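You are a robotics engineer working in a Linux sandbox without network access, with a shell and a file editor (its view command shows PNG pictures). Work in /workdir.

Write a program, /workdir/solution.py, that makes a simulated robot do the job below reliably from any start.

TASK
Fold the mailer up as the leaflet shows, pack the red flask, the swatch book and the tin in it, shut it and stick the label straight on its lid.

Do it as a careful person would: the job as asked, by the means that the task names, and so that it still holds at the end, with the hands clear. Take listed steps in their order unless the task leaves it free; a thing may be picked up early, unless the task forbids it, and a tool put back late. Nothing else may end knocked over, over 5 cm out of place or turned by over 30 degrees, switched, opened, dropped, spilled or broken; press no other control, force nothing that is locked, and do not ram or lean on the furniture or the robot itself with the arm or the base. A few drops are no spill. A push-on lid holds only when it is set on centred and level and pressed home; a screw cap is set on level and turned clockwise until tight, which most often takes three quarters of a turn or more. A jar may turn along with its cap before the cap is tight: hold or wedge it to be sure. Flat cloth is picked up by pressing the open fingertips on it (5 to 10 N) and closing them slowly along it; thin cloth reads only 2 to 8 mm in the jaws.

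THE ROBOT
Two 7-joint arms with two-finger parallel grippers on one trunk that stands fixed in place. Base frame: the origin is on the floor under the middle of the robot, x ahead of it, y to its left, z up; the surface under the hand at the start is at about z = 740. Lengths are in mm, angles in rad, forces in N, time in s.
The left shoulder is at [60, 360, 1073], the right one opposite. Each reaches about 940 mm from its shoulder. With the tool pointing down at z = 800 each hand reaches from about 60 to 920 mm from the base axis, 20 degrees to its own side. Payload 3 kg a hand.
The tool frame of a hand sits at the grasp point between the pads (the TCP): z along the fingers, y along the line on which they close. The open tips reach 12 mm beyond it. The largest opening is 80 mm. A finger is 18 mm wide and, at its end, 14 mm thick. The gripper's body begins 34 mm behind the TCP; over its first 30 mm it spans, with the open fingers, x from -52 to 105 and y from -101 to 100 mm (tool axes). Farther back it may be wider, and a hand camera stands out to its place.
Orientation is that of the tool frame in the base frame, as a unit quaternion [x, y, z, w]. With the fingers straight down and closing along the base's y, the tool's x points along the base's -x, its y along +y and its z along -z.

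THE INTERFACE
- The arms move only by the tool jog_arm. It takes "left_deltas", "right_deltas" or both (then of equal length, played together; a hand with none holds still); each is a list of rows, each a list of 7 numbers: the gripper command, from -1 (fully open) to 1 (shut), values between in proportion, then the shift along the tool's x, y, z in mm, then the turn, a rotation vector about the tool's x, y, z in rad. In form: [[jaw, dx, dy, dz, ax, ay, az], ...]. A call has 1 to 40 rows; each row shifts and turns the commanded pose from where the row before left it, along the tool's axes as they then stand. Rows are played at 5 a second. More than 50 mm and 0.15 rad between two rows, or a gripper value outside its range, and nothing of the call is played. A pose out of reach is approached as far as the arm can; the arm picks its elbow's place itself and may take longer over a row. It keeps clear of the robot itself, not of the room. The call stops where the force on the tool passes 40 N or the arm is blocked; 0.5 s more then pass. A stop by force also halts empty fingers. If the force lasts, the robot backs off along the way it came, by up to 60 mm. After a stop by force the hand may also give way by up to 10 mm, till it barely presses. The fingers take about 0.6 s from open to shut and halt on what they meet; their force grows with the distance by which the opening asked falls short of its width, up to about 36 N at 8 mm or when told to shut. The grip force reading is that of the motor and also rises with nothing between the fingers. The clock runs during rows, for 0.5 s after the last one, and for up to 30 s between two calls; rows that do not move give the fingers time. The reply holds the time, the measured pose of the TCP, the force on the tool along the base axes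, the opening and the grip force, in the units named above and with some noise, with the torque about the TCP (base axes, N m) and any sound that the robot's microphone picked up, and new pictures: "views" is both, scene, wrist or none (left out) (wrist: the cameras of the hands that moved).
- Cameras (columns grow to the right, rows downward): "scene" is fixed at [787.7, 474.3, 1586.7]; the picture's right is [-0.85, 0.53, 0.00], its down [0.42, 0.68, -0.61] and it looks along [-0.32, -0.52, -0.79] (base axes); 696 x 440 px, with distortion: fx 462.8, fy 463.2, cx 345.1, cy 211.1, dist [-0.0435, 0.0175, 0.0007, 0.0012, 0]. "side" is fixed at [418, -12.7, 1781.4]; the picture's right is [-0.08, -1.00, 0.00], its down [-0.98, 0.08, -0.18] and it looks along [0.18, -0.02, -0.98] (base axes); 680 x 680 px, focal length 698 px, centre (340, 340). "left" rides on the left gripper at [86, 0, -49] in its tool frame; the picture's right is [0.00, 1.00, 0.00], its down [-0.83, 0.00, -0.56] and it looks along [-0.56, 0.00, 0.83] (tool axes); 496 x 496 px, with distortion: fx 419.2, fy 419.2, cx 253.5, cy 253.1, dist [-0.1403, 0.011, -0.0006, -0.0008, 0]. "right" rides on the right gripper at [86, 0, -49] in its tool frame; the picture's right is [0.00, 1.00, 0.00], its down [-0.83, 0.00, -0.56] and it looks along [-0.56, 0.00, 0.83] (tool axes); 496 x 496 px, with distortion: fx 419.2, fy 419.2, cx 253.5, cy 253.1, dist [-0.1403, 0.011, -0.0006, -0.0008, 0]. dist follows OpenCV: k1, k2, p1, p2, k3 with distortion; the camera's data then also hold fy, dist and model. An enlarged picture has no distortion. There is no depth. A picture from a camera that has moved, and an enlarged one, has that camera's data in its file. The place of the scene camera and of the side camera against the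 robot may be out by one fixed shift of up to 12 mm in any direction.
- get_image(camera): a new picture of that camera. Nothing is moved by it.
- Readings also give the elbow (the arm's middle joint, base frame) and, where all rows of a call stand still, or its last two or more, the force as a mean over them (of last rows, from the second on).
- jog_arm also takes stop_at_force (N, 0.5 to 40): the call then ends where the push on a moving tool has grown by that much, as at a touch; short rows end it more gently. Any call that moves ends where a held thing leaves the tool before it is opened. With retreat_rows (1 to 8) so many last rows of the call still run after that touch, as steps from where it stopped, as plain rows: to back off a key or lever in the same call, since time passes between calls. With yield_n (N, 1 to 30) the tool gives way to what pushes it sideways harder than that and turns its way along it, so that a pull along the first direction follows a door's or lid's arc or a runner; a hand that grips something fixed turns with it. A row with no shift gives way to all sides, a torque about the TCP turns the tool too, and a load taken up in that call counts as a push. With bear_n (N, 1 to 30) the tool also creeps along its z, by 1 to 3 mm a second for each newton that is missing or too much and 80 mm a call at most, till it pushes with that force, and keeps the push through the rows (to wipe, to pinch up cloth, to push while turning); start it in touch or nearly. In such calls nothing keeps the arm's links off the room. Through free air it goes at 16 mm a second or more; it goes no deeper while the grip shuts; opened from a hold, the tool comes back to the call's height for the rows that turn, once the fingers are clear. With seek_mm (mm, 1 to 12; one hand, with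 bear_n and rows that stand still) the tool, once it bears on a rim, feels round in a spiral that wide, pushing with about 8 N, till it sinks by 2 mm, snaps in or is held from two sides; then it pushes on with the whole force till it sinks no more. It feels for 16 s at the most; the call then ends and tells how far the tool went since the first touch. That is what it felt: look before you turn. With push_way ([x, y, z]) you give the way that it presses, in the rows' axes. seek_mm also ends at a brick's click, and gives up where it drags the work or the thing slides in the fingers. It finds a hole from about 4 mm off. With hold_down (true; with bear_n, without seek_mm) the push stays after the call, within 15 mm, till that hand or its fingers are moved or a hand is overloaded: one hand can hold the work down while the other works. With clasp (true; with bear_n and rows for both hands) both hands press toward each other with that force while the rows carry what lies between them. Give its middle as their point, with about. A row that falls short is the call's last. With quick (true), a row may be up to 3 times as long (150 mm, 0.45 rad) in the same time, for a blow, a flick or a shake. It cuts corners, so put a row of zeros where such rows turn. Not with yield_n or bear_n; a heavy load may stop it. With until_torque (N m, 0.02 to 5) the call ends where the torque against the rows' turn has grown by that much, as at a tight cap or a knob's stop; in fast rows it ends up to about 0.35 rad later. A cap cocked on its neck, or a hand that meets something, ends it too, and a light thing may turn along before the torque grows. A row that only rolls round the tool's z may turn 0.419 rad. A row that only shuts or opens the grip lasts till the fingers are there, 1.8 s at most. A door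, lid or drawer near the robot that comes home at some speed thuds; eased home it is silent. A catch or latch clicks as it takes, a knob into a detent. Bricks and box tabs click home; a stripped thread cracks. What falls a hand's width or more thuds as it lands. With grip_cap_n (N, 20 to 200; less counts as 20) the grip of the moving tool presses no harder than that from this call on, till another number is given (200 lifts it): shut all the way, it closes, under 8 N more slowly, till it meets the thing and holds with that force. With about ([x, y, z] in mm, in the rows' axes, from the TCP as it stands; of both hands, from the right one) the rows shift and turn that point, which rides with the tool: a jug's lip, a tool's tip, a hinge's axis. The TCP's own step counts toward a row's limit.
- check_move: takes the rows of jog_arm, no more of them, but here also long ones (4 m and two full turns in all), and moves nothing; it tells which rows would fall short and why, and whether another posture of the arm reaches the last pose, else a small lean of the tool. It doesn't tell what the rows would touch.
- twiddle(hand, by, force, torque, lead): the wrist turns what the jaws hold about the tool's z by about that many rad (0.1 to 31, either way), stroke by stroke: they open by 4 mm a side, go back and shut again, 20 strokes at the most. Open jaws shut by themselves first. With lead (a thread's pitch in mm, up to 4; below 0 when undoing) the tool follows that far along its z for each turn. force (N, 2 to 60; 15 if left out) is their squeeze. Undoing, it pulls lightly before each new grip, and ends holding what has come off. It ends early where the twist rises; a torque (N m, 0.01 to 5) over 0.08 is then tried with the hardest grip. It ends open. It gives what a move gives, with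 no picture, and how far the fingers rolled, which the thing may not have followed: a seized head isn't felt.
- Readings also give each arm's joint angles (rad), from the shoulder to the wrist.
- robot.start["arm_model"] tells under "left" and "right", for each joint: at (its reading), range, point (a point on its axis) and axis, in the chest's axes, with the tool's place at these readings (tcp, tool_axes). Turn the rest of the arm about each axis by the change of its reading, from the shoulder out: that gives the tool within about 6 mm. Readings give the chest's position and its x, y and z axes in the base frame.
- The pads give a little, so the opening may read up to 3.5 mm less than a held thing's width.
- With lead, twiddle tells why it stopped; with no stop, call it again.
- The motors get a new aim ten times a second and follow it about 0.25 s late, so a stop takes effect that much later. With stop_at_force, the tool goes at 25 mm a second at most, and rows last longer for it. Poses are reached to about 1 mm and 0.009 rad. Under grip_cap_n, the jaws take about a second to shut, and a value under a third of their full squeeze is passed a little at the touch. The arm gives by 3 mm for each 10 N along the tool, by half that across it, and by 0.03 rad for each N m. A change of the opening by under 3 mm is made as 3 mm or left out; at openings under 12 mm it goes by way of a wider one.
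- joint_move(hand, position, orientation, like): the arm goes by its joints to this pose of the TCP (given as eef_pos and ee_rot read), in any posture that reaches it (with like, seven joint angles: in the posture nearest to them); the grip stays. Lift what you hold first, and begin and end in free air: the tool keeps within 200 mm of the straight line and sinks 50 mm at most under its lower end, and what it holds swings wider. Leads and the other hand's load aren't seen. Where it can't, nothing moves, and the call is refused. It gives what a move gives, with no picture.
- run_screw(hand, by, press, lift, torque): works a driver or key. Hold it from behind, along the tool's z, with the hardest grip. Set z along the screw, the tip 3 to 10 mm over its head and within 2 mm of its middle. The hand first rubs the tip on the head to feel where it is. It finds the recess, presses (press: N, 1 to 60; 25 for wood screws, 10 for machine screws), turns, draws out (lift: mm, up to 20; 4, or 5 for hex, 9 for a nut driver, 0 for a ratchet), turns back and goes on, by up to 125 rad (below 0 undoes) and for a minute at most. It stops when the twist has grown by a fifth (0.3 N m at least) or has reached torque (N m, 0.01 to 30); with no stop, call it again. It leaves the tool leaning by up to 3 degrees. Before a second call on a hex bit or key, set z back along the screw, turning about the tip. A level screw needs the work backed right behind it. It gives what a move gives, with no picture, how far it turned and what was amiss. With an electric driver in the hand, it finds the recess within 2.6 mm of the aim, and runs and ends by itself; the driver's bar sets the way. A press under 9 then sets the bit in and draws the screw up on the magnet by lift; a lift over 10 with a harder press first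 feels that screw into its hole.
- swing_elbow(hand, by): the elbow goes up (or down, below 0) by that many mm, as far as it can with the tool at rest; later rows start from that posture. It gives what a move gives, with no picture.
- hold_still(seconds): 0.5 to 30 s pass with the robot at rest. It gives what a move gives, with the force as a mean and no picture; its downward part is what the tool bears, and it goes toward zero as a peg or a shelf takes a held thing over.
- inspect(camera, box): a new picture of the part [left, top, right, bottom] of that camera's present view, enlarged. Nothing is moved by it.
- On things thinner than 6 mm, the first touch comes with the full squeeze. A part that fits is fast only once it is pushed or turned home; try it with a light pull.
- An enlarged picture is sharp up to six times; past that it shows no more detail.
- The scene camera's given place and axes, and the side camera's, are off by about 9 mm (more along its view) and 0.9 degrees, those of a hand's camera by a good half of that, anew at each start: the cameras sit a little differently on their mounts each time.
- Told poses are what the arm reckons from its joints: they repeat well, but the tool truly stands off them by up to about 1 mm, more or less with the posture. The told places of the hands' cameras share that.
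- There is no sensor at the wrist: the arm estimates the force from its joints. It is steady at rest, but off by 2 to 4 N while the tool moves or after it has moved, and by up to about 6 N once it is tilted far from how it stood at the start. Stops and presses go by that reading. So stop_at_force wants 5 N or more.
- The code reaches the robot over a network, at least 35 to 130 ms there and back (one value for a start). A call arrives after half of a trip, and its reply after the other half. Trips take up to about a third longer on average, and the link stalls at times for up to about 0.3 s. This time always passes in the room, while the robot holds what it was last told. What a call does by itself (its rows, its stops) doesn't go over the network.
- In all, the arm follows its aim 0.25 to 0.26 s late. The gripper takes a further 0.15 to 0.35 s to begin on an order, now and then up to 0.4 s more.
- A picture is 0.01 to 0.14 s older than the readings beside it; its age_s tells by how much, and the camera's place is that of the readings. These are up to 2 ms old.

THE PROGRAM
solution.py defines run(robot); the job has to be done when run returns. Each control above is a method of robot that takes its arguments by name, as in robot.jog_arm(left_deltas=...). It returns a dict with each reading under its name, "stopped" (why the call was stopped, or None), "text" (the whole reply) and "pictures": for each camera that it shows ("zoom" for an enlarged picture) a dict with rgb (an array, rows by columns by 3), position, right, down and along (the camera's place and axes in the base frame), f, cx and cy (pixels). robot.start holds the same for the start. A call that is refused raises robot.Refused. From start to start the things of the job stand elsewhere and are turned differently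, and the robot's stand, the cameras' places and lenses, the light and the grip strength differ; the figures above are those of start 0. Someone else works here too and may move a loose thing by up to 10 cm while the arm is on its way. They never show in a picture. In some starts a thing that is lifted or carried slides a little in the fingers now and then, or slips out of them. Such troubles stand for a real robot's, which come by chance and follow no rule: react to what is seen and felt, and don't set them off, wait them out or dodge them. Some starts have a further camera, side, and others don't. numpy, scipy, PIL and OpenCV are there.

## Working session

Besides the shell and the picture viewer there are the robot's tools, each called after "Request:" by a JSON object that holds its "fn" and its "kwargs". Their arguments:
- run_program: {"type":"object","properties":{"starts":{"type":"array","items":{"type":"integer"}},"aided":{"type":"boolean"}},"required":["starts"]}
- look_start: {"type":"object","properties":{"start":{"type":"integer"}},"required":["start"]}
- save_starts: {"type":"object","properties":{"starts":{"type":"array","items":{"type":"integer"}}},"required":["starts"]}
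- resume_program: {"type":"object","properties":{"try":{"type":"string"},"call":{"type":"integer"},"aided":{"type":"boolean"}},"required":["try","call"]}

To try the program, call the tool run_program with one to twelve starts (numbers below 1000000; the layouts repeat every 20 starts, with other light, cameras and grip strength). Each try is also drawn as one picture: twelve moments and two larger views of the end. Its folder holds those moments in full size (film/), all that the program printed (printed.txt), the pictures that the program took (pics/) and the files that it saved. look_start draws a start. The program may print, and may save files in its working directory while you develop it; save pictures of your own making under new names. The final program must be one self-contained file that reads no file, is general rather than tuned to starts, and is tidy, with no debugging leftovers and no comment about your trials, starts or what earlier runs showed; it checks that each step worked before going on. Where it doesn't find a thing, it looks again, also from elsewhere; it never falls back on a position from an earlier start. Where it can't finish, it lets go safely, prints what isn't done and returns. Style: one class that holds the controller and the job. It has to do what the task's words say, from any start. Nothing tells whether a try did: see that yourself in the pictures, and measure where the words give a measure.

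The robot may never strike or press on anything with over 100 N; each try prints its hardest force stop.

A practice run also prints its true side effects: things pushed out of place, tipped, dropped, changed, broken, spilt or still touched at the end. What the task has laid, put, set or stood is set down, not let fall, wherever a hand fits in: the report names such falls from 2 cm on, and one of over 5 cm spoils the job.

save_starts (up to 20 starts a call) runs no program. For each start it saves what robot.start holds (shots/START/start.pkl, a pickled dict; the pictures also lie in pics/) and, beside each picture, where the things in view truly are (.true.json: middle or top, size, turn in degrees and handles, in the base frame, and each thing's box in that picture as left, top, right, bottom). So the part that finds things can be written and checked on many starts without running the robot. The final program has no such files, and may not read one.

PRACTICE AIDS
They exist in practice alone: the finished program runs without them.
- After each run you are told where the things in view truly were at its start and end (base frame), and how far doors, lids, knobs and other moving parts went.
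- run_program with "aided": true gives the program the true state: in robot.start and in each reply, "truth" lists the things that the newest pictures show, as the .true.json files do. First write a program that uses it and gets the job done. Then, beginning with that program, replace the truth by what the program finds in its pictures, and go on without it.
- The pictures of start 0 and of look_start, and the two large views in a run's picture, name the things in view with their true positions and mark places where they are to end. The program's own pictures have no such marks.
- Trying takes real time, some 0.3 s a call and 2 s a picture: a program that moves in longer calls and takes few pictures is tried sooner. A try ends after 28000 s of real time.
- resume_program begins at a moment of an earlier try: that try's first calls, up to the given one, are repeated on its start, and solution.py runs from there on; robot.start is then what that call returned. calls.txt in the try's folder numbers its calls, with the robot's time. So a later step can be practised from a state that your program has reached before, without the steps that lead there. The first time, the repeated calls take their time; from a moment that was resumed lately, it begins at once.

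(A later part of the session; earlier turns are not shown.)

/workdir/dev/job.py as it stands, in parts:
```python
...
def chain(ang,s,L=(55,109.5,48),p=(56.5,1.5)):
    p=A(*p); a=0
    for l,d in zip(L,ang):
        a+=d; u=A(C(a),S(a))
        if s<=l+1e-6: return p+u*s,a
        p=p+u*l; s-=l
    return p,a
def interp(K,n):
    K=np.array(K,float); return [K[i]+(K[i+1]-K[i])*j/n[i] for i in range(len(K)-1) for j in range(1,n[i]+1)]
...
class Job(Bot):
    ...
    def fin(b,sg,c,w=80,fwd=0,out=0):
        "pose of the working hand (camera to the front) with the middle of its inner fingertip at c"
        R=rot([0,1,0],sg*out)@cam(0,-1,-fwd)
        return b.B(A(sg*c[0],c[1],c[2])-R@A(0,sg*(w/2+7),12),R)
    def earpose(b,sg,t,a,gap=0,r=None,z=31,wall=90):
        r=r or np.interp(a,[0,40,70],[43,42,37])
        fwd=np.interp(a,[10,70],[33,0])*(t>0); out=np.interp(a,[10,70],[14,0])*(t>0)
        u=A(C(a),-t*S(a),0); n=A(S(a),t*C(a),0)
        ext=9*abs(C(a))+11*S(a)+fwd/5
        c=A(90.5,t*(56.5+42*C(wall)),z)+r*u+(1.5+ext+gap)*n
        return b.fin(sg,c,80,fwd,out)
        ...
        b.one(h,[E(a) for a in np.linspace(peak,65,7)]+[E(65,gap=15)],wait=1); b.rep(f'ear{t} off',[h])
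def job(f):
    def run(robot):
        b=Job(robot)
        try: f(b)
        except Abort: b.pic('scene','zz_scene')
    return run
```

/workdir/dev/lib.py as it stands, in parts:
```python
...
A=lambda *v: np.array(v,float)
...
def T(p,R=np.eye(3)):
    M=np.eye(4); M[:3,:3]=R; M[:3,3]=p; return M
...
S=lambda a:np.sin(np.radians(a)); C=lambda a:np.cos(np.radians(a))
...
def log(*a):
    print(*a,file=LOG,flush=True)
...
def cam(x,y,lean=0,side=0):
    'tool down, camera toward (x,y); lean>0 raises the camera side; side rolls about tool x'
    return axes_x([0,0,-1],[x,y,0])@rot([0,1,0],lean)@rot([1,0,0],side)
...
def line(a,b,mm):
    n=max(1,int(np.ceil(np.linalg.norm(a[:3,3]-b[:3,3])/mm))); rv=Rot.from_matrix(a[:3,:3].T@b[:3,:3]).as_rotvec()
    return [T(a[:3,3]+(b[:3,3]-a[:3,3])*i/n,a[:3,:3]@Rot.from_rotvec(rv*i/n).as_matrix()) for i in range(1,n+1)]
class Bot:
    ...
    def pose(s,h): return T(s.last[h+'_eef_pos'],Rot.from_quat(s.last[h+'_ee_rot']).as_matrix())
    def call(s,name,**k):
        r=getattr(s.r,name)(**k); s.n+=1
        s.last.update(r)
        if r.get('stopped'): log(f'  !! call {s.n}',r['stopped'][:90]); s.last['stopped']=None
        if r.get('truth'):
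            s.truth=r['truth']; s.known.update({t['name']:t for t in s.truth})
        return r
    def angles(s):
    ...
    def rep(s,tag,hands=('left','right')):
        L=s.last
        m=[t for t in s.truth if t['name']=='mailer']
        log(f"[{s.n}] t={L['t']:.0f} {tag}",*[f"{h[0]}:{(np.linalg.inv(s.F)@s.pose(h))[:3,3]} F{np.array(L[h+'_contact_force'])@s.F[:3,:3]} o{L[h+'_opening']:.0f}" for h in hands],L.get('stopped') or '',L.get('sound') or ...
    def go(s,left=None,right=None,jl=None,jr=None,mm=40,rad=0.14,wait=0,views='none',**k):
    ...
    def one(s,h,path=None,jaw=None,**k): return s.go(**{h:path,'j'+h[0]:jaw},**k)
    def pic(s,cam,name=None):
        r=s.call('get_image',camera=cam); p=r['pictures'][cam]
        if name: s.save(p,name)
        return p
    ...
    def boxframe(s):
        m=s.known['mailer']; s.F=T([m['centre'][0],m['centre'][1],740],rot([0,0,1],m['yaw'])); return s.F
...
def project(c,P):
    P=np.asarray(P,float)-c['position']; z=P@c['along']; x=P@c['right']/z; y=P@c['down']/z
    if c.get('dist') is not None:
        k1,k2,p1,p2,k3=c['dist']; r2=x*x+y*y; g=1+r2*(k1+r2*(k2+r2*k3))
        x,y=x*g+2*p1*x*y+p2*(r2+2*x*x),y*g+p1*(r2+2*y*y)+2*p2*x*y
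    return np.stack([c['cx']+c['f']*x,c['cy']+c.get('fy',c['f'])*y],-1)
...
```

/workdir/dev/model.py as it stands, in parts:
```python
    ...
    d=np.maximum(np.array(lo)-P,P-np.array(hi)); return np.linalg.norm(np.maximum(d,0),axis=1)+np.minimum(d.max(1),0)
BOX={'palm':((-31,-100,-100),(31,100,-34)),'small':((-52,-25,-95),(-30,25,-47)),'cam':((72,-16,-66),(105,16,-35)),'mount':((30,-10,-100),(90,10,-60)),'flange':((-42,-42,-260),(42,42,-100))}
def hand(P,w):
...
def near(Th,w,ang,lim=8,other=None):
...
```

Request:
{"fn": "run_program", "kwargs": {"starts": [18]}}

```text
start 18: the program ran to its end; ended at 12 s after 7 calls; force stops 0; side effects: none; picture: runs/027_start18/film.png
truly, at the start (base frame, mm): mailer middle [542.0, 18.0, 742.0], turned -149.0 degrees; red flask middle [513.0, 276.0, 749.0], turned 25.0 degrees; mailer inside top [544.0, 15.0, 743.0], turned -149.0 degrees; swatch book middle [590.0, 340.0, 748.0], turned 2.0 degrees; tin middle [415.0, 385.0, 749.0], turned -53.0 degrees; label middle [451.0, -357.0, 815.0], turned -65.0 degrees; mailer tuck flap middle [667.0, -192.0, 741.0], turned to 0.0 degrees (shut 90.0, open 0.0); mailer lid middle [627.0, -125.0, 742.0], turned to 0.0 degrees (shut 90.0, open 0.0); mailer left lid wing middle [715.0, -74.0, 742.0], turned to 0.0 degrees (shut 90.0, open 0.0); mailer right lid wing middle [540.0, -178.0, 742.0], turned to -0.0 degrees (shut 90.0, open 0.0); mailer back wall middle [585.0, -54.0, 742.0], turned to -0.1 degrees (shut 90.0, open 0.0); mailer left front ear middle [598.0, 148.0, 742.0], turned to -0.0 degrees (shut 90.0, open 0.0); label feeder middle [491.0, -338.0, 777.0], turned -65.0 degrees; mailer left back ear middle [683.0, 6.0, 742.0],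 turned to -0.0 degrees (shut 90.0, open 0.0); mailer right back ear middle [486.0, -112.0, 742.0], turned to -0.0 degrees (shut 90.0, open 0.0); mailer leaflet middle [882.0, 18.0, 873.0], turned -90.0 degrees
truly, at the end (base frame, mm): mailer middle [542.0, 18.0, 742.0], turned -149.0 degrees; red flask middle [513.0, 276.0, 749.0], turned 25.0 degrees; mailer inside top [544.0, 15.0, 743.0], turned -149.0 degrees; swatch book middle [590.0, 340.0, 748.0], turned 2.0 degrees; tin middle [415.0, 385.0, 749.0], turned -53.0 degrees; label middle [451.0, -357.0, 815.0], turned -65.0 degrees; mailer right lid wing middle [540.0, -178.0, 742.0], turned to -0.0 degrees (shut 90.0, open 0.0); label feeder middle [491.0, -338.0, 777.0], turned -65.0 degrees; mailer right back ear middle [486.0, -112.0, 742.0], turned to -0.0 degrees (shut 90.0, open 0.0); mailer lid middle [627.0, -125.0, 742.0], turned to 0.0 degrees (shut 90.0, open 0.0); mailer tuck flap middle [667.0, -192.0, 741.0], turned to 0.0 degrees (shut 90.0, open 0.0); mailer back wall middle [585.0, -54.0, 742.0], turned to -0.1 degrees (shut 90.0, open 0.0); mailer right outer wall middle [438.0, -44.0, 742.0], turned to -0.0 degrees (shut 90.0, open 0.0); mailer right wall top middle [411.0, -60.0, 742.0], turned to -0.0 degrees (shut 90.0, open 0.0); mailer right inner wall middle [385.0, -75.0, 742.0], turned to 0.0 degrees (shut 90.0, open 0.0); mailer front wall middle [499.0, 90.0, 742.0], turned to -0.0 degrees (shut 90.0, open 0.0)
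truly, parts that move: mailer tuck flap turns from 90 (shut) to 0 (open) degrees: 0 at the start, 0 to 0 on the way, 0 at the end; mailer lid turns from 90 (shut) to 0 (open) degrees: 0 at the start, 0 to 0 on the way, 0 at the end; mailer left lid wing turns from 90 (shut) to 0 (open) degrees: 0 at the start, 0 to 0 on the way, 0 at the end; mailer right lid wing turns from 90 (shut) to 0 (open) degrees: -0 at the start, -0 to -0 on the way, -0 at the end; mailer back wall turns from 90 (shut) to 0 (open) degrees: -0.1 at the start, -0.1 to -0.1 on the way, -0.1 at the end; mailer left front ear turns from 90 (shut) to 0 (open) degrees: -0 at the start, -0 to -0 on the way, -0 at the end; mailer left back ear turns from 90 (shut) to 0 (open) degrees: -0 at the start, -0 to -0 on the way, -0 at the end; mailer right back ear turns from 90 (shut) to 0 (open) degrees: -0 at the start, -0 to -0 on the way, -0 at the end
```

```bash
cd /workdir; dev/L 250; d=$(ls -d runs/* | tail -1); cat > /tmp/t.py <<E
import sys,os; sys.path.insert(0,'/workdir/dev'); os.chdir('/tmp')
from lib import *; from model import BOX
import itertools
ims=[]
for n in('a1','a2','a3'):
    c=pickle.load(open('/workdir/$d/'+n+'.pkl','rb')); Th=pickle.load(open('/workdir/$d/'+n+'T.pkl','rb'))
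    im=cv2.resize(c['rgb'][:,:,::-1],None,fx=2,fy=2,interpolation=cv2.INTER_CUBIC); im=np.clip(im*1.3,0,255).astype('uint8')
    for k,(lo,hi) in BOX.items():
        V=np.array(list(itertools.product(*zip(lo,hi))),float); uv=project(c,V@Th[:3,:3].T+Th[:3,3])*2
        for i,j in itertools.combinations(range(8),2):
            if bin(i^j).count('1')==1: cv2.line(im,tuple(uv[i].astype(int)),tuple(uv[j].astype(int)),(0,0,255) if k=='small' else (0,200,0),1)
    ims.append(im[200:750,220:770])
cv2.imwrite('/workdir/tmp/a.png',np.hstack(ims))
E
python3 /tmp/t.py
```

```text
/workdir/runs/027_start18
```

View /workdir/tmp/a.png

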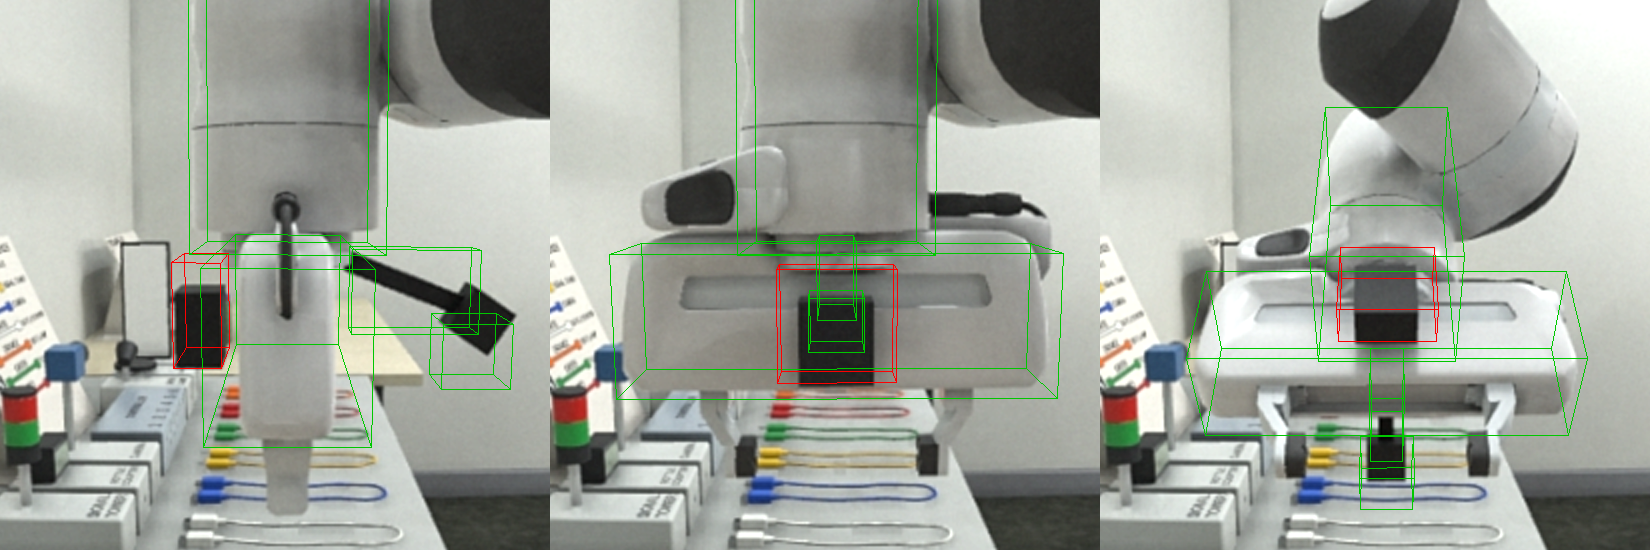

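```bash
cd /workdir
python3 - <<'E'
s=open('dev/model.py').read()
s=s.replace("BOX={'palm':((-31,-100,-100),(31,100,-34)),'small':((-52,-25,-95),(-30,25,-47)),'cam':((72,-16,-66),(105,16,-35)),'mount':((30,-10,-100),(90,10,-60)),'flange':((-42,-42,-260),(42,42,-100))}",
"BOX={'palm':((-20,-101,-100),(20,101,-35)),'neck':((-30,-60,-100),(30,60,-65)),'small':((-52,-16,-82),(-30,16,-47)),'cam':((72,-13,-82),(105,13,-50)),'mount':((30,-6,-98),(80,6,-70)),'flange':((-42,-42,-260),(42,42,-100)),'bump':((-22,-88,-140),(22,88,-105))}")
open('dev/model.py','w').write(s)
s=open('dev/job.py').read()
a=s.index("    def earpose"); e=s.index("def job(f)")
s=s[:a]+'''    def earpose(b,sg,t,a,gap=0,r=None,z=29,wall=90):
        r=r or np.interp(a,[0,40,70],[42,42,37])
        fwd=30*(t>0); out=np.interp(a,[10,70],[12,0])*(t>0)
        u=A(C(a),-t*S(a),0); n=A(S(a),t*C(a),0)
        ext=9*abs(C(a))+12*S(a)+fwd/3*max(0,C(a))
        c=A(90.5,t*(56.5+42*C(wall)),z)+r*u+(1.5+ext+gap)*n
        return b.fin(sg,c,80,fwd,out)
    def ear(b,sg,t,wall,peak=140,dwell=8):
        h='right' if sg>0 else 'left'; E=lambda a,**k:b.earpose(sg,t,a,wall=wall,**k)
        up=T((0,0,50)); r0=66 if t>0 else 42
        b.one(h,[up@E(0,gap=6,r=r0),E(0,gap=6,r=r0)],jaw=80,mm=30)
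        b.one(h,[E(0,gap=6)]+[E(a) for a in np.linspace(0,peak,21)],mm=10,wait=2); b.rep(f'ear{t} peak')
        b.call('hold_still',seconds=dwell)
        b.one(h,[E(a) for a in np.linspace(peak,65,7)]+[E(65,gap=12),up@E(65,gap=12)],wait=1); b.rep(f'ear{t} off',[h])
'''+s[e:]
open('dev/job.py','w').write(s)
E
cat > /tmp/t.py <<'E'
import sys,os; sys.path.insert(0,'/workdir/dev'); os.chdir('/tmp')
from job import *; from model import *
b=Job.__new__(Job)
H=T((-60,-56.5,32),cam(-1,0,-12))
for bw in(86,76):
  ang=dict(front=90,back=bw,lid=-10,fearR=80)
  print(near(b.earpose(1,1,0,gap=6,wall=bw),80,ang))
  for a in(0,15,30,50,70,90,115,138): print(a,near(b.earpose(1,1,a,wall=bw),80,{**ang,'bearR':a},other=(H,3)))
E
python3 /tmp/t.py
cat > solution.py <<'E'
import sys,os; sys.path.insert(0,'/workdir/dev')
from job import *
@job
def run(b):
    b.boxframe()
    b.go(left=T((0,50,2))@b.cmd['left'],mm=10); b.go(left=T((0,0,-5))@b.cmd['left'],mm=1,wait=1); b.pic('side'); b.boxframe(); b.rep('press')
    b.go(right=b.fin(1,(160,-40,150)),jr=80)
    b.ear(1,-1,90); b.ear(1,1,76)
    b.go(right=b.fin(1,(230,0,120)),jr=0); b.pic('side','a1'); b.rep('ears')
E
```

```text
palm/wingR:-10 f+/bearR:1 f-/table:4 palm/lid:5 neck/wingR:7
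0 palm/wingR:-6 f+/bearR:-3 f-/table:4 palm/lid:5
15 f+/bearR:-2 palm/wingR:1 f-/table:5
30 f+/bearR:-1
50 f+/bearR:-1
70 f+/bearR:-2
90 f+/bearR:-1 f+/fearR:8
115 f+/bearR:4 f+/fearR:6
138 f+/bearR:4
palm/wingR:-4 f+/bearR:0 f-/table:4 palm/lid:6 f+/wingR:7
0 f+/bearR:-3 palm/wingR:0 f-/table:4 palm/lid:7
15 f+/bearR:-3 f-/table:5
30 f+/bearR:-3
50 f+/bearR:-3
70 f+/bearR:-4
90 f+/bearR:-3
115 f+/bearR:4
138 f+/bearR:2
```

Request:
{"fn": "resume_program", "kwargs": {"try": "024_start18", "call": 36, "aided": true}}

```text
start 18: the program ran to its end; ended at 151 s after 14 calls; force stops 0; side effects: proof box front is still touched; picture: runs/028_start18/film.png
truly, at the start (base frame, mm): mailer middle [542.0, 18.0, 742.0], turned -149.0 degrees; red flask middle [513.0, 276.0, 749.0], turned 25.0 degrees; mailer inside top [544.0, 15.0, 743.0], turned -149.0 degrees; swatch book middle [590.0, 340.0, 748.0], turned 2.0 degrees; tin middle [415.0, 385.0, 749.0], turned -53.0 degrees; label middle [451.0, -357.0, 815.0], turned -65.0 degrees; mailer tuck flap middle [667.0, -192.0, 741.0], turned to 0.0 degrees (shut 90.0, open 0.0); mailer lid middle [627.0, -125.0, 742.0], turned to 0.0 degrees (shut 90.0, open 0.0); mailer left lid wing middle [715.0, -74.0, 742.0], turned to 0.0 degrees (shut 90.0, open 0.0); mailer right lid wing middle [540.0, -178.0, 742.0], turned to -0.0 degrees (shut 90.0, open 0.0); mailer back wall middle [585.0, -54.0, 742.0], turned to -0.1 degrees (shut 90.0, open 0.0); mailer left front ear middle [598.0, 148.0, 742.0], turned to -0.0 degrees (shut 90.0, open 0.0); label feeder middle [491.0, -338.0, 777.0], turned -65.0 degrees; mailer left back ear middle [683.0, 6.0, 742.0], turned to -0.0 degrees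 (shut 90.0, open 0.0); mailer right back ear middle [486.0, -112.0, 742.0], turned to -0.0 degrees (shut 90.0, open 0.0); mailer leaflet middle [882.0, 18.0, 873.0], turned -90.0 degrees
truly, at the end (base frame, mm): mailer middle [540.0, 71.0, 741.0], turned -90.0 degrees; mailer inside top [544.0, 71.0, 743.0], turned -90.0 degrees; swatch book middle [590.0, 340.0, 748.0], turned 2.0 degrees; tin middle [415.0, 385.0, 749.0], turned -53.0 degrees; label middle [451.0, -357.0, 815.0], turned -65.0 degrees; mailer left front ear middle [483.0, 186.0, 768.0], turned to -0.0 degrees (shut 90.0, open 0.0); mailer front wall middle [483.0, 71.0, 769.0], turned to 89.5 degrees (shut 90.0, open 0.0); mailer left outer wall middle [540.0, 192.0, 742.0], turned to 0.1 degrees (shut 90.0, open 0.0); mailer left back ear middle [604.0, 186.0, 767.0], turned to -0.9 degrees (shut 90.0, open 0.0); mailer back wall middle [604.0, 71.0, 768.0], turned to 75.1 degrees (shut 90.0, open 0.0); mailer left inner wall middle [540.0, 253.0, 742.0], turned to -0.0 degrees (shut 90.0, open 0.0); mailer right front ear middle [508.0, -23.0, 768.0], turned to 79.5 degrees (shut 90.0, open 0.0); mailer right inner wall middle [540.0, -111.0, 742.0], turned to -0.0 degrees (shut 90.0, open 0.0); label feeder middle [491.0, -338.0, 777.0], turned -65.0 degrees; mailer left lid wing middle [635.0, 173.0, 845.0], turned to -0.0 degrees (shut 90.0, open 0.0); mailer lid middle [635.0, 71.0, 844.0], turned to -11.0 degrees (shut 90.0, open 0.0)
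truly, parts that move: mailer tuck flap turns from 90 (shut) to 0 (open) degrees: 0 at the start, 0 to 0 on the way, 0 at the end; mailer lid turns from 90 (shut) to 0 (open) degrees: 0 at the start, -11 to 0 on the way, -11 at the end; mailer left lid wing turns from 90 (shut) to 0 (open) degrees: 0 at the start, 0 to 0 on the way, -0 at the end; mailer right lid wing turns from 90 (shut) to 0 (open) degrees: -0 at the start, -0 to -0 on the way, -0 at the end; mailer back wall turns from 90 (shut) to 0 (open) degrees: -0.1 at the start, -0.1 to 80.1 on the way, 75.1 at the end; mailer left front ear turns from 90 (shut) to 0 (open) degrees: -0 at the start, -0 to -0 on the way, -0 at the end; mailer left back ear turns from 90 (shut) to 0 (open) degrees: -0 at the start, -0.9 to -0 on the way, -0.9 at the end; mailer right back ear turns from 90 (shut) to 0 (open) degrees: -0 at the start, -0.9 to 139.1 on the way, 81.8 at the end
```

```bash
cd /workdir; dev/L 250; tail -1 $(ls -d runs/* | tail -1)/calls.txt
```

```text
/workdir/runs/028_start18
[3] t=109 press l:[-59.3 -55.5  31.8] F[-0.4 -1.7 11.1] o3 r:[470.9 -38.8 259.6] F[ 1.4 -1.4  0.3] o0   | bw=73 fw=90 l=-11 ([539.0, 71.0, 741.0], -90.0, 0)
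[6] t=119 ear-1 peak l:[-59.2 -55.1  31.9] F[-0.3 -0.4  9.8] o3 r:[119.3 -18.2  41.6] F[ 1.5 -0.8  0.9] o80   | bw=73 fw=90 rfe=135 ([540.0, 71.0, 742.0], -90.0, 0)
[8] t=130 ear-1 off r:[178.5 -33.   91.3] F[0.6 0.1 0. ] o80   | bw=73 fw=90 rfe=80 ([540.0, 71.0, 741.0], -90.0, 0)
[10] t=138 ear1 peak l:[-59.7 -55.1  31.8] F[-1.6 -0.8 10.6] o3 r:[119.5  26.2  40.1] F[ 2.  -2.5  0.1] o80   | bw=80 fw=90 rbe=139 rfe=80 ([540.0, 71.0, 741.0], -90.0, 0)
[12] t=149 ear1 off r:[183.5  41.5  88.5] F[ 1.8 -0.4 -0.2] o80   | bw=75 fw=90 rbe=82 rfe=80 ([540.0, 71.0, 742.0], -90.0, 0)
[14] t=151 ears l:[-59.6 -55.   31.8] F[-1.5 -0.6 10.2] o3 r:[277.7   1.3 132.8] F[-0.1 -1.1  0.8] o0   | bw=75 fw=90 l=-11 rfe=80 ([540.0, 71.0, 741.0], -90.0, 0)
50 151.2 s get_image
```

```bash
cd /workdir; python3 - <<'E'
s=open('dev/job.py').read()
s=s.replace("def job(f):",'''    def side_lift(b,sg,y=0):
        h='right' if sg>0 else 'left'
        def edge(al,ta,pre):
            p,a=chain((al,ta/2,ta/2),115,(55,7,53),(93,1.5)); return b.fin(sg,(p[0]+1.5*S(a)+7-pre,y,p[1]-0.8),0)
        b.one(h,b.fin(sg,(224,y,50),0),jaw=0); b.one(h,b.fin(sg,(224,y,6),0),mm=15); b.one(h,edge(0,0,-5),mm=2,wait=1)
        b.one(h,edge(0,0,1.3),mm=1.5,wait=1); b.rep('edge')
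        P=[edge(*k) for k in interp([(0,0,1.3),(3,8,1.4),(8,25,1.5),(16,48,1),(8,22,0)],[6,5,6,5])]
        b.one(h,P[:6],wait=1); b.rep('e1',[h]); b.one(h,P[6:17],wait=8); b.rep('e2',[h])
        b.one(h,P[17:]+[b.fin(sg,(226,y,28),0)],wait=1); b.rep('e off',[h])
    def roll(b,sg,al,ta,r,w,y=0):
        ph=al+ta
        if ph<108:
            p,_=chain((al,ta/2,ta/2),115,(55,7,53),(93,1.5)); c=p+1.5*A(S(ph),-C(ph))-(53-r)*A(-S(18),C(18))+A(7,0)
        else:
            p,_=chain((al,ta/2,ta/2),62+r,(55,7,53),(93,1.5)); c=p+1.5*A(S(ph),-C(ph))+A(np.interp(ph,[165,195],[7,-7]),0)
        return b.fin(sg,(c[0],y,c[1]),w)
    def side_roll(b,sg,y=0):
        h='right' if sg>0 else 'left'; w=56
        b.one(h,[b.fin(sg,(222,y,6),0)],mm=10)
        b.one(h,[b.roll(sg,*k,0) for k in interp([(4,14,37),(12,22,37),(40,32,37),(66,42,37)],[4,7,7])],mm=8,wait=4); b.rep('r108',[h])
        b.one(h,[b.roll(sg,*k,0) for k in interp([(66,42,37),(90,62,39)],[6])],mm=8,wait=4); b.rep('r150',[h])
        b.one(h,[(b.roll(sg,90,62,39,x),x) for x in np.linspace(14,w,7)],wait=4); b.rep('open',[h])
        b.one(h,[b.roll(sg,*k,w) for k in interp([(90,62,39),(90,75,41),(90,105,30)],[3,6])],mm=8,wait=4); b.rep('r195')
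        b.pic('scene','a1')
        b.one(h,[b.roll(sg,*k,w) for k in interp([(90,105,30),(87,120,34),(83,136,37)],[3,3])],mm=8,wait=4); b.rep('r220')
        G=lambda xi,xo,z:(b.fin(sg,(xi-7,y,z),xo-xi),xo-xi)
        b.one(h,[G(*k) for k in interp([(65,121,38),(65,96,36)],[5])],wait=4); b.rep('outer in')
        b.pic('scene','a2')
        b.one(h,[G(*k) for k in interp([(65,96,36),(73,95,27),(81,95,22)],[3,3])],wait=4); b.rep('inner out')
        b.one(h,b.fin(sg,(82.5,y,22),0),jaw=0,wait=6); b.rep('pinch'); log(b.last['text'][-200:])
        b.one(h,jaw=40,wait=4); b.rep('open'); b.one(h,b.fin(sg,(70,y-10,110),40)); b.pic('scene','a3'); b.rep('done')
def job(f):''')
open('dev/job.py','w').write(s)
E
cat > solution.py <<'E'
import sys,os; sys.path.insert(0,'/workdir/dev')
from job import *
@job
def run(b):
    b.boxframe(); b.cmd['left'][2,3]-=3.5; b.cmd['left']=b.pose('left'); b.pic('scene')
    b.side_lift(1); b.boxframe(); b.side_roll(1)
E
```

```text
(no output)
```

Request:
{"fn": "resume_program", "kwargs": {"try": "028_start18", "call": 50, "aided": true}}

```text
start 18: the program ran to its end; ended at 198 s after 22 calls; force stops 0; side effects: proof box front is still touched; picture: runs/029_start18/film.png
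truly, at the start (base frame, mm): mailer middle [542.0, 18.0, 742.0], turned -149.0 degrees; red flask middle [513.0, 276.0, 749.0], turned 25.0 degrees; mailer inside top [544.0, 15.0, 743.0], turned -149.0 degrees; swatch book middle [590.0, 340.0, 748.0], turned 2.0 degrees; tin middle [415.0, 385.0, 749.0], turned -53.0 degrees; label middle [451.0, -357.0, 815.0], turned -65.0 degrees; mailer tuck flap middle [667.0, -192.0, 741.0], turned to 0.0 degrees (shut 90.0, open 0.0); mailer lid middle [627.0, -125.0, 742.0], turned to 0.0 degrees (shut 90.0, open 0.0); mailer left lid wing middle [715.0, -74.0, 742.0], turned to 0.0 degrees (shut 90.0, open 0.0); mailer right lid wing middle [540.0, -178.0, 742.0], turned to -0.0 degrees (shut 90.0, open 0.0); mailer back wall middle [585.0, -54.0, 742.0], turned to -0.1 degrees (shut 90.0, open 0.0); mailer left front ear middle [598.0, 148.0, 742.0], turned to -0.0 degrees (shut 90.0, open 0.0); label feeder middle [491.0, -338.0, 777.0], turned -65.0 degrees; mailer left back ear middle [683.0, 6.0, 742.0], turned to -0.0 degrees (shut 90.0, open 0.0); mailer right back ear middle [486.0, -112.0, 742.0], turned to -0.0 degrees (shut 90.0, open 0.0); mailer leaflet middle [882.0, 18.0, 873.0], turned -90.0 degrees
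truly, at the end (base frame, mm): mailer middle [541.0, 71.0, 742.0], turned -90.0 degrees; mailer inside top [545.0, 71.0, 743.0], turned -90.0 degrees; swatch book middle [590.0, 340.0, 748.0], turned 2.0 degrees; tin middle [415.0, 385.0, 749.0], turned -53.0 degrees; label middle [451.0, -357.0, 815.0], turned -65.0 degrees; mailer left front ear middle [483.0, 185.0, 768.0], turned to -0.0 degrees (shut 90.0, open 0.0); mailer front wall middle [484.0, 71.0, 769.0], turned to 89.3 degrees (shut 90.0, open 0.0); mailer left outer wall middle [540.0, 192.0, 742.0], turned to 0.1 degrees (shut 90.0, open 0.0); mailer right front ear middle [509.0, -23.0, 768.0], turned to 79.5 degrees (shut 90.0, open 0.0); mailer right back ear middle [580.0, -24.0, 772.0], turned to 76.2 degrees (shut 90.0, open 0.0); mailer right lid wing middle [631.0, -30.0, 847.0], turned to -0.0 degrees (shut 90.0, open 0.0); mailer right outer wall middle [542.0, -50.0, 742.0], turned to 0.0 degrees (shut 90.0, open 0.0); mailer right wall top middle [542.0, -81.0, 742.0], turned to 14.3 degrees (shut 90.0, open 0.0); mailer left back ear middle [603.0, 186.0, 767.0], turned to -0.8 degrees (shut 90.0, open 0.0); mailer back wall middle [603.0, 71.0, 769.0], turned to 78.0 degrees (shut 90.0, open 0.0); mailer left inner wall middle [540.0, 253.0, 742.0], turned to -0.0 degrees (shut 90.0, open 0.0)
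truly, parts that move: mailer tuck flap turns from 90 (shut) to 0 (open) degrees: 0 at the start, 0 to 0 on the way, 0 at the end; mailer lid turns from 90 (shut) to 0 (open) degrees: 0 at the start, -11 to 0 on the way, -11 at the end; mailer left lid wing turns from 90 (shut) to 0 (open) degrees: 0 at the start, 0 to 0 on the way, -0 at the end; mailer right lid wing turns from 90 (shut) to 0 (open) degrees: -0 at the start, -0 to -0 on the way, -0 at the end; mailer back wall turns from 90 (shut) to 0 (open) degrees: -0.1 at the start, -0.1 to 80.1 on the way, 78 at the end; mailer left front ear turns from 90 (shut) to 0 (open) degrees: -0 at the start, -0 to -0 on the way, -0 at the end; mailer left back ear turns from 90 (shut) to 0 (open) degrees: -0 at the start, -0.9 to -0 on the way, -0.8 at the end; mailer right back ear turns from 90 (shut) to 0 (open) degrees: -0 at the start, -0.9 to 139.1 on the way, 76.2 at the end
```

```bash
cd /workdir; dev/L 250; tail -1 $(ls -d runs/* | tail -1)/calls.txt
```

```text
/workdir/runs/029_start18
[5] t=157 edge l:[-59.4 -55.8  31.4] F[-1.  -0.3 10. ] o3 r:[221.3   0.2  12.1] F[ 3.7 -2.1  1.1] o0   | bw=75 fw=90 rbe=82 rfe=80 ([540.0, 71.0, 741.0], -90.0, 0)
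[6] t=159 e1 r:[220.    0.7  26.4] F[ 2.7 -1.5 -0.4] o0   | bw=75 fw=90 rbe=82 rfe=80 riw=2 row=5 rwt=3 ([540.0, 71.0, 742.0], -90.0, 0)
[7] t=164 e2 r:[188.9   0.4  78.8] F[ 3.3 -0.4 -1.3] o0   | bw=75 fw=90 rbe=82 rfe=80 riw=14 row=15 rwt=35 ([540.0, 71.0, 742.0], -90.0, 0)
[8] t=166 e off r:[232.4   0.6  39.1] F[ 0.6 -1.6 -0.7] o0   | bw=75 fw=90 rbe=82 rfe=80 rwt=14 ([540.0, 71.0, 742.0], -90.0, 0)
[10] t=175 r108 r:[119.5   0.4 105.5] F[ 1.1 -1.5  0.1] o0   | bw=75 fw=90 rbe=82 rfe=80 rwt=14 ([540.0, 71.0, 742.0], -90.0, 0)
[11] t=178 r150 r:[68.7  0.5 92.8] F[ 0.2 -0.8 -1.2] o0   | bw=75 fw=90 l=-11 rbe=82 rfe=80 rwt=14 ([540.0, 71.0, 741.0], -90.0, 0)
[12] t=181 open r:[97.   0.9 93.6] F[-0.4 -0.7 -0.3] o56   | bw=75 fw=89 rbe=82 rfe=80 rwt=14 ([540.0, 71.0, 741.0], -90.0, 0)
[13] t=184 r195 l:[-59.3 -55.7  31.3] F[-0.7  0.3  9.7] o3 r:[85.3  0.7 65.4] F[ 0.7 -2.1 -1.2] o56   | bw=75 fw=89 rbe=82 rfe=80 rwt=14 ([540.0, 71.0, 741.0], -90.0, 0)
[15] t=187 r220 l:[-59.3 -55.7  31.3] F[-0.5  0.3  9.7] o3 r:[91.2  0.6 47.8] F[ 1.2 -2.4  0.5] o56   | bw=75 fw=89 rbe=82 rfe=80 rwt=14 ([540.0, 71.0, 741.0], -90.0, 0)
[16] t=190 outer in l:[-59.3 -55.7  31.3] F[-0.4  0.1  9.7] o3 r:[79.7  0.6 46.8] F[-0.1 -0.7 -0.3] o31   | bw=75 fw=89 l=-11 rbe=82 rfe=86 rwt=14 ([540.0, 71.0, 741.0], -90.0, 0)
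[18] t=192 inner out l:[-59.2 -55.6  31.3] F[0.  0.7 9.4] o3 r:[87.8  0.6 33.3] F[-0.4 -2.6  1.9] o14   | bw=79 fw=89 rbe=79 rfe=87 rwt=14 ([541.0, 71.0, 741.0], -90.0, 0)
[19] t=194 pinch l:[-59.2 -55.5  31.3] F[-0.4  0.7  9.4] o3 r:[89.3  0.5 33.1] F[ 0.4 -3.   0.5] o3   | bw=79 fw=89 rbe=83 rfe=91 rwt=14 ([541.0, 71.0, 741.0], -90.0, 0)
73.8, -228.9, 1282.1]
right joints allow a turn about the tool's z of: [2.094, -4.887]
chest position: [-0.2, 0.0, 1073.1]
chest axes: [[1.0, 0.0, 0.0002], [0.0, 1.0, 0.0001], [-0.0002, -0.0001, 1.0]]
[20] t=196 open l:[-59.2 -55.5  31.3] F[-0.1  0.5  9.3] o3 r:[88.4  0.9 32.2] F[ 0.8 -1.8  0. ] o40   | bw=78 fw=89 rbe=76 rfe=80 rwt=14 ([541.0, 71.0, 741.0], -90.0, 0)
[22] t=198 done l:[-59.2 -55.5  31.3] F[-1.   0.9  9. ] o3 r:[ 95.9  -9.2 120.6] F[ 0.9 -1.3 -0.1] o40   | bw=78 fw=89 rbe=76 rfe=80 rwt=14 ([541.0, 71.0, 742.0], -90.0, 0)
72 197.6 s get_image
```

```bash
cd /workdir; python3 - <<'E'
s=open('dev/job.py').read()
a=s.index("    def side_lift"); e=s.index("def job(f)")
s=s[:a]+'''    def side(b,sg,y=0):
        h='right' if sg>0 else 'left'; w=56
        def edge(al,ta,pre):
            p,a=chain((al,ta*.6,ta*.4),115,(55,7,53),(93,1.5)); return b.fin(sg,(p[0]+1.5*S(a)+7-pre,y,p[1]-0.8),0)
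        b.one(h,b.fin(sg,(224,y,50),0),jaw=0); b.one(h,b.fin(sg,(224,y,6),0),mm=15); b.one(h,edge(0,0,-5),mm=2,wait=1)
        b.one(h,edge(0,0,1.3),mm=1.5,wait=1); b.rep('edge')
        b.one(h,[edge(*k) for k in interp([(0,0,1.3),(3,8,1.4),(7,25,1.5),(9,50,1.5)],[6,5,6])],wait=1); b.rep('e',[h])
        K=lambda x,z,w=0:b.fin(sg,(x+7,y,z),w)
        for p in[(160,58),(140,58),(118,66),(100,76),(78,81)]:
            b.one(h,K(*p),mm=6,wait=1); b.rep(str(p),[h])
        b.one(h,[(K(78,81,x),x) for x in np.linspace(14,w,7)],wait=2); b.rep('open',[h])
        for p in[(58,72),(48,58),(47,47),(51,38)]:
            b.one(h,K(*p,w),mm=6,wait=1); b.rep(str(p),[h])
        b.pic('scene','a1')
        G=lambda xi,xo,z:(b.fin(sg,(xi-7,y,z),xo-xi),xo-xi)
        b.one(h,[G(*k) for k in interp([(65,121,38),(65,96,36)],[5])],wait=4); b.rep('outer in')
        b.pic('scene','a2')
        b.one(h,[G(*k) for k in interp([(65,96,36),(73,95,27),(81,95,22)],[3,3])],wait=4); b.rep('inner out')
        b.one(h,b.fin(sg,(82.5,y,22),0),jaw=0,wait=6); b.rep('pinch')
        b.one(h,jaw=40,wait=4); b.rep('open'); b.one(h,b.fin(sg,(70,y-10,110),40)); b.pic('scene','a3'); b.rep('done')
'''+s[e:]
open('dev/job.py','w').write(s)
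s=open('dev/lib.py').read()
s=s.replace("        s.last.update(r)\n","        s.last.update(r)\n        for l in r.get('text','').split('\\n'):\n            if any(w in l for w in('sound','click','thud','heard')): log('  ~',l[:150])\n")
open('dev/lib.py','w').write(s)
E
cat > solution.py <<'E'
import sys,os; sys.path.insert(0,'/workdir/dev')
from job import *
@job
def run(b):
    b.boxframe(); b.pic('scene')
    b.side(1)
E
```

```text
(no output)
```

Request:
{"fn": "resume_program", "kwargs": {"try": "028_start18", "call": 50, "aided": true}}

```text
start 18: the program ran to its end; ended at 188 s after 24 calls; force stops 0; side effects: proof box front is still touched; picture: runs/030_start18/film.png
truly, at the start (base frame, mm): mailer middle [542.0, 18.0, 742.0], turned -149.0 degrees; red flask middle [513.0, 276.0, 749.0], turned 25.0 degrees; mailer inside top [544.0, 15.0, 743.0], turned -149.0 degrees; swatch book middle [590.0, 340.0, 748.0], turned 2.0 degrees; tin middle [415.0, 385.0, 749.0], turned -53.0 degrees; label middle [451.0, -357.0, 815.0], turned -65.0 degrees; mailer tuck flap middle [667.0, -192.0, 741.0], turned to 0.0 degrees (shut 90.0, open 0.0); mailer lid middle [627.0, -125.0, 742.0], turned to 0.0 degrees (shut 90.0, open 0.0); mailer left lid wing middle [715.0, -74.0, 742.0], turned to 0.0 degrees (shut 90.0, open 0.0); mailer right lid wing middle [540.0, -178.0, 742.0], turned to -0.0 degrees (shut 90.0, open 0.0); mailer back wall middle [585.0, -54.0, 742.0], turned to -0.1 degrees (shut 90.0, open 0.0); mailer left front ear middle [598.0, 148.0, 742.0], turned to -0.0 degrees (shut 90.0, open 0.0); label feeder middle [491.0, -338.0, 777.0], turned -65.0 degrees; mailer left back ear middle [683.0, 6.0, 742.0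], turned to -0.0 degrees (shut 90.0, open 0.0); mailer right back ear middle [486.0, -112.0, 742.0], turned to -0.0 degrees (shut 90.0, open 0.0); mailer leaflet middle [882.0, 18.0, 873.0], turned -90.0 degrees
truly, at the end (base frame, mm): mailer middle [541.0, 71.0, 741.0], turned -90.0 degrees; mailer inside top [545.0, 71.0, 743.0], turned -90.0 degrees; swatch book middle [590.0, 340.0, 748.0], turned 2.0 degrees; tin middle [415.0, 385.0, 749.0], turned -53.0 degrees; label middle [451.0, -357.0, 815.0], turned -65.0 degrees; mailer left front ear middle [483.0, 186.0, 768.0], turned to -0.0 degrees (shut 90.0, open 0.0); mailer front wall middle [484.0, 71.0, 769.0], turned to 89.3 degrees (shut 90.0, open 0.0); mailer left outer wall middle [540.0, 192.0, 742.0], turned to 0.1 degrees (shut 90.0, open 0.0); mailer right front ear middle [509.0, -23.0, 768.0], turned to 79.5 degrees (shut 90.0, open 0.0); mailer right back ear middle [580.0, -23.0, 773.0], turned to 80.6 degrees (shut 90.0, open 0.0); mailer right lid wing middle [633.0, -30.0, 846.0], turned to -0.0 degrees (shut 90.0, open 0.0); mailer right inner wall middle [542.0, -99.0, 767.0], turned to -0.2 degrees (shut 90.0, open 0.0); mailer right outer wall middle [542.0, -50.0, 742.0], turned to 0.0 degrees (shut 90.0, open 0.0); mailer right wall top middle [542.0, -79.0, 744.0], turned to 49.0 degrees (shut 90.0, open 0.0); mailer left back ear middle [603.0, 186.0, 767.0], turned to -0.8 degrees (shut 90.0, open 0.0); mailer back wall middle [604.0, 72.0, 768.0], turned to 77.0 degrees (shut 90.0, open 0.0)
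truly, parts that move: mailer tuck flap turns from 90 (shut) to 0 (open) degrees: 0 at the start, 0 to 0 on the way, 0 at the end; mailer lid turns from 90 (shut) to 0 (open) degrees: 0 at the start, -11 to 0 on the way, -11 at the end; mailer left lid wing turns from 90 (shut) to 0 (open) degrees: 0 at the start, 0 to 0 on the way, -0 at the end; mailer right lid wing turns from 90 (shut) to 0 (open) degrees: -0 at the start, -0 to -0 on the way, -0 at the end; mailer back wall turns from 90 (shut) to 0 (open) degrees: -0.1 at the start, -0.1 to 77.2 on the way, 77 at the end; mailer left front ear turns from 90 (shut) to 0 (open) degrees: -0 at the start, -0 to -0 on the way, -0 at the end; mailer left back ear turns from 90 (shut) to 0 (open) degrees: -0 at the start, -0.9 to -0 on the way, -0.8 at the end; mailer right back ear turns from 90 (shut) to 0 (open) degrees: -0 at the start, -0 to 82.6 on the way, 80.6 at the end
```

```bash
cd /workdir; dev/L 250; tail -1 $(ls -d runs/* | tail -1)/calls.txt
```

```text
/workdir/runs/030_start18
[5] t=157 edge l:[-59.4 -55.9  31.4] F[-1.1 -0.4 10.6] o3 r:[221.5   0.   12.4] F[ 4.6 -3.3  3.3] o0   | bw=75 fw=90 rbe=82 rfe=80 ([540.0, 71.0, 742.0], -90.0, 0)
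[6] t=161 e r:[194.1   0.6  71.1] F[ 4.9 -0.1 -0.1] o0   | bw=75 fw=90 rbe=82 rfe=80 riw=15 row=9 rwt=34 ([540.0, 71.0, 741.0], -90.0, 0)
[7] t=163 (160, 58) r:[173.5   0.3  69.6] F[ 3.8 -0.8  1.8] o0   | bw=75 fw=90 rbe=82 rfe=80 riw=13 rwt=68 ([540.0, 71.0, 741.0], -90.0, 0)
[8] t=164 (140, 58) r:[153.1   0.1  69.3] F[ 1.7 -1.8  1.7] o0   | bw=75 fw=90 rbe=82 rfe=80 riw=11 row=1 rwt=89 ([540.0, 71.0, 741.0], -90.0, 0)
[9] t=166 (118, 66) r:[131.5   0.9  76.5] F[ 2.6 -0.9  0.1] o0   | bw=75 fw=90 rbe=82 rfe=80 riw=10 row=15 rwt=97 ([540.0, 71.0, 742.0], -90.0, 0)
[10] t=168 (100, 76) r:[112.8   0.6  86.6] F[ 1.9 -0.2  0.1] o0   | bw=75 fw=90 rbe=82 rfe=80 rwt=49 ([540.0, 71.0, 741.0], -90.0, 0)
[11] t=169 (78, 81) r:[91.   0.5 91.4] F[ 1.9 -1.4  0.3] o0   | bw=75 fw=90 rbe=82 rfe=80 rwt=49 ([540.0, 71.0, 742.0], -90.0, 0)
[12] t=172 open r:[119.    0.3  92. ] F[-0.  -0.8  1.1] o56   | bw=75 fw=89 rbe=82 rfe=80 rwt=49 ([540.0, 71.0, 741.0], -90.0, 0)
[13] t=173 (58, 72) r:[99.1  0.6 83.1] F[ 0.1 -0.6  0. ] o56   | bw=75 fw=89 rbe=82 rfe=80 rwt=49 ([540.0, 71.0, 741.0], -90.0, 0)
[14] t=175 (48, 58) r:[89.4  0.6 68.8] F[-0.5  0.2  0.6] o56   | bw=75 fw=89 rbe=82 rfe=80 rwt=49 ([540.0, 71.0, 742.0], -90.0, 0)
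[15] t=176 (47, 47) r:[88.3  0.8 57.8] F[-0.6 -2.2  1.7] o56   | bw=75 fw=89 rbe=82 rfe=80 rwt=49 ([540.0, 71.0, 742.0], -90.0, 0)
[16] t=177 (51, 38) r:[92.7  0.6 48.3] F[-1.4 -1.1  0.3] o56   | bw=75 fw=89 rbe=82 rfe=80 rwt=49 ([540.0, 71.0, 742.0], -90.0, 0)
[18] t=180 outer in l:[-59.4 -55.7  31.3] F[-0.5  0.2  9.8] o3 r:[80.   0.6 46.8] F[-0.  -1.5  0. ] o31   | bw=75 fw=89 l=-11 rbe=82 rfe=86 rwt=49 ([540.0, 71.0, 742.0], -90.0, 0)
[20] t=182 inner out l:[-59.3 -55.6  31.3] F[-0.4  0.6  9.6] o3 r:[86.8  0.3 32.4] F[ 0.5 -0.8  0.6] o14   | bw=77 fw=89 rbe=79 rfe=87 rwt=49 ([541.0, 71.0, 742.0], -90.0, 0)
[21] t=184 pinch l:[-59.3 -55.5  31.3] F[-0.3  0.6  9.4] o3 r:[89.4  0.7 32.6] F[ 2.9 -1.6 -0.8] o3   | bw=77 fw=89 rbe=83 rfe=90 rwt=49 ([541.0, 71.0, 741.0], -90.0, 0)
[22] t=186 open l:[-59.3 -55.5  31.3] F[-0.5  0.7  9.4] o3 r:[89.5  0.5 32.7] F[ 2.1 -0.4 -0.6] o40   | bw=77 fw=89 rbe=81 rfe=80 rwt=49 ([541.0, 71.0, 741.0], -90.0, 0)
[24] t=188 done l:[-59.3 -55.5  31.3] F[-0.4  0.4  9.9] o3 r:[ 96.5 -10.  120.7] F[ 1.2 -1.3  0.3] o40   | bw=77 fw=89 rbe=81 rfe=80 rwt=49 ([541.0, 71.0, 741.0], -90.0, 0)
74 187.7 s get_image
```

```bash
cd /workdir
python3 - <<'E'
s=open('dev/job.py').read()
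a=s.index("    def side(b"); e=s.index("def job(f)")
s=s[:a]+'''    def side(b,sg,y=0):
        h='right' if sg>0 else 'left'; w=56
        CH=((55,7,53),(93,1.5))
        def edge(al,t1,t2,pre,deep=0.8):
            p,a=chain((al,t1,t2),115,*CH); return b.fin(sg,(p[0]+1.5*S(a)+7-pre,y,p[1]-deep),0)
        def face(al,t1,t2,r,w=0):
            p,a=chain((al,t1,t2),62+r,*CH); c=p+1.5*A(S(a),-C(a))+A(7,0)
            return b.fin(sg,(c[0],y,c[1]),w)
        b.one(h,b.fin(sg,(224,y,50),0),jaw=0); b.one(h,b.fin(sg,(224,y,6),0),mm=15); b.one(h,edge(0,0,0,-5),mm=2,wait=1)
        b.one(h,edge(0,0,0,1.3),mm=1.5,wait=1); b.rep('edge')
        b.one(h,[edge(*k) for k in interp([(0,0,0,1.3),(3,5,3,1.4),(6,15,10,1.5),(6,40,13,1.5),(4,75,12,1.5)],[6,5,6,6])],wait=3); b.rep('e',[h])
        b.one(h,[edge(*k) for k in interp([(4,75,12,1.5),(1,40,2,0),(0,25,0,-6)],[6,2])],wait=1); b.rep('off',[h])
        b.one(h,[edge(0,22,0,-6,15)]+[edge(*k,15) for k in interp([(0,22,0,1),(3,45,5,2),(10,72,10,2)],[5,6])],mm=8,wait=1); b.rep('e2',[h])
        for k in interp([(20,78,10,38),(92,78,8,38)],[4]):
            b.one(h,face(*k),mm=6,wait=1); b.rep(str(k),[h])
        b.one(h,[(face(92,78,8,38,x),x) for x in np.linspace(14,w,7)],wait=2); b.rep('open',[h])
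        K=lambda x,z,w=0:b.fin(sg,(x+7,y,z),w)
        for p in[(45,54),(46,46),(51,38)]:
            b.one(h,K(*p,w),mm=5,wait=1); b.rep(str(p),[h])
        b.pic('scene','a1')
        G=lambda xi,xo,z:(b.fin(sg,(xi-7,y,z),xo-xi),xo-xi)
        b.one(h,[G(*k) for k in interp([(65,121,38),(65,96,36)],[5])],wait=4); b.rep('outer in')
        b.pic('scene','a2')
        b.one(h,[G(*k) for k in interp([(65,96,36),(73,95,27),(81,95,22)],[3,3])],wait=4); b.rep('inner out')
        b.one(h,b.fin(sg,(82.5,y,22),0),jaw=0,wait=6); b.rep('pinch')
        b.one(h,jaw=40,wait=4); b.rep('open'); b.one(h,b.fin(sg,(70,y-10,110),40)); b.pic('scene','a3'); b.rep('done')
'''+s[e:]
open('dev/job.py','w').write(s)
E
```

```text
(no output)
```

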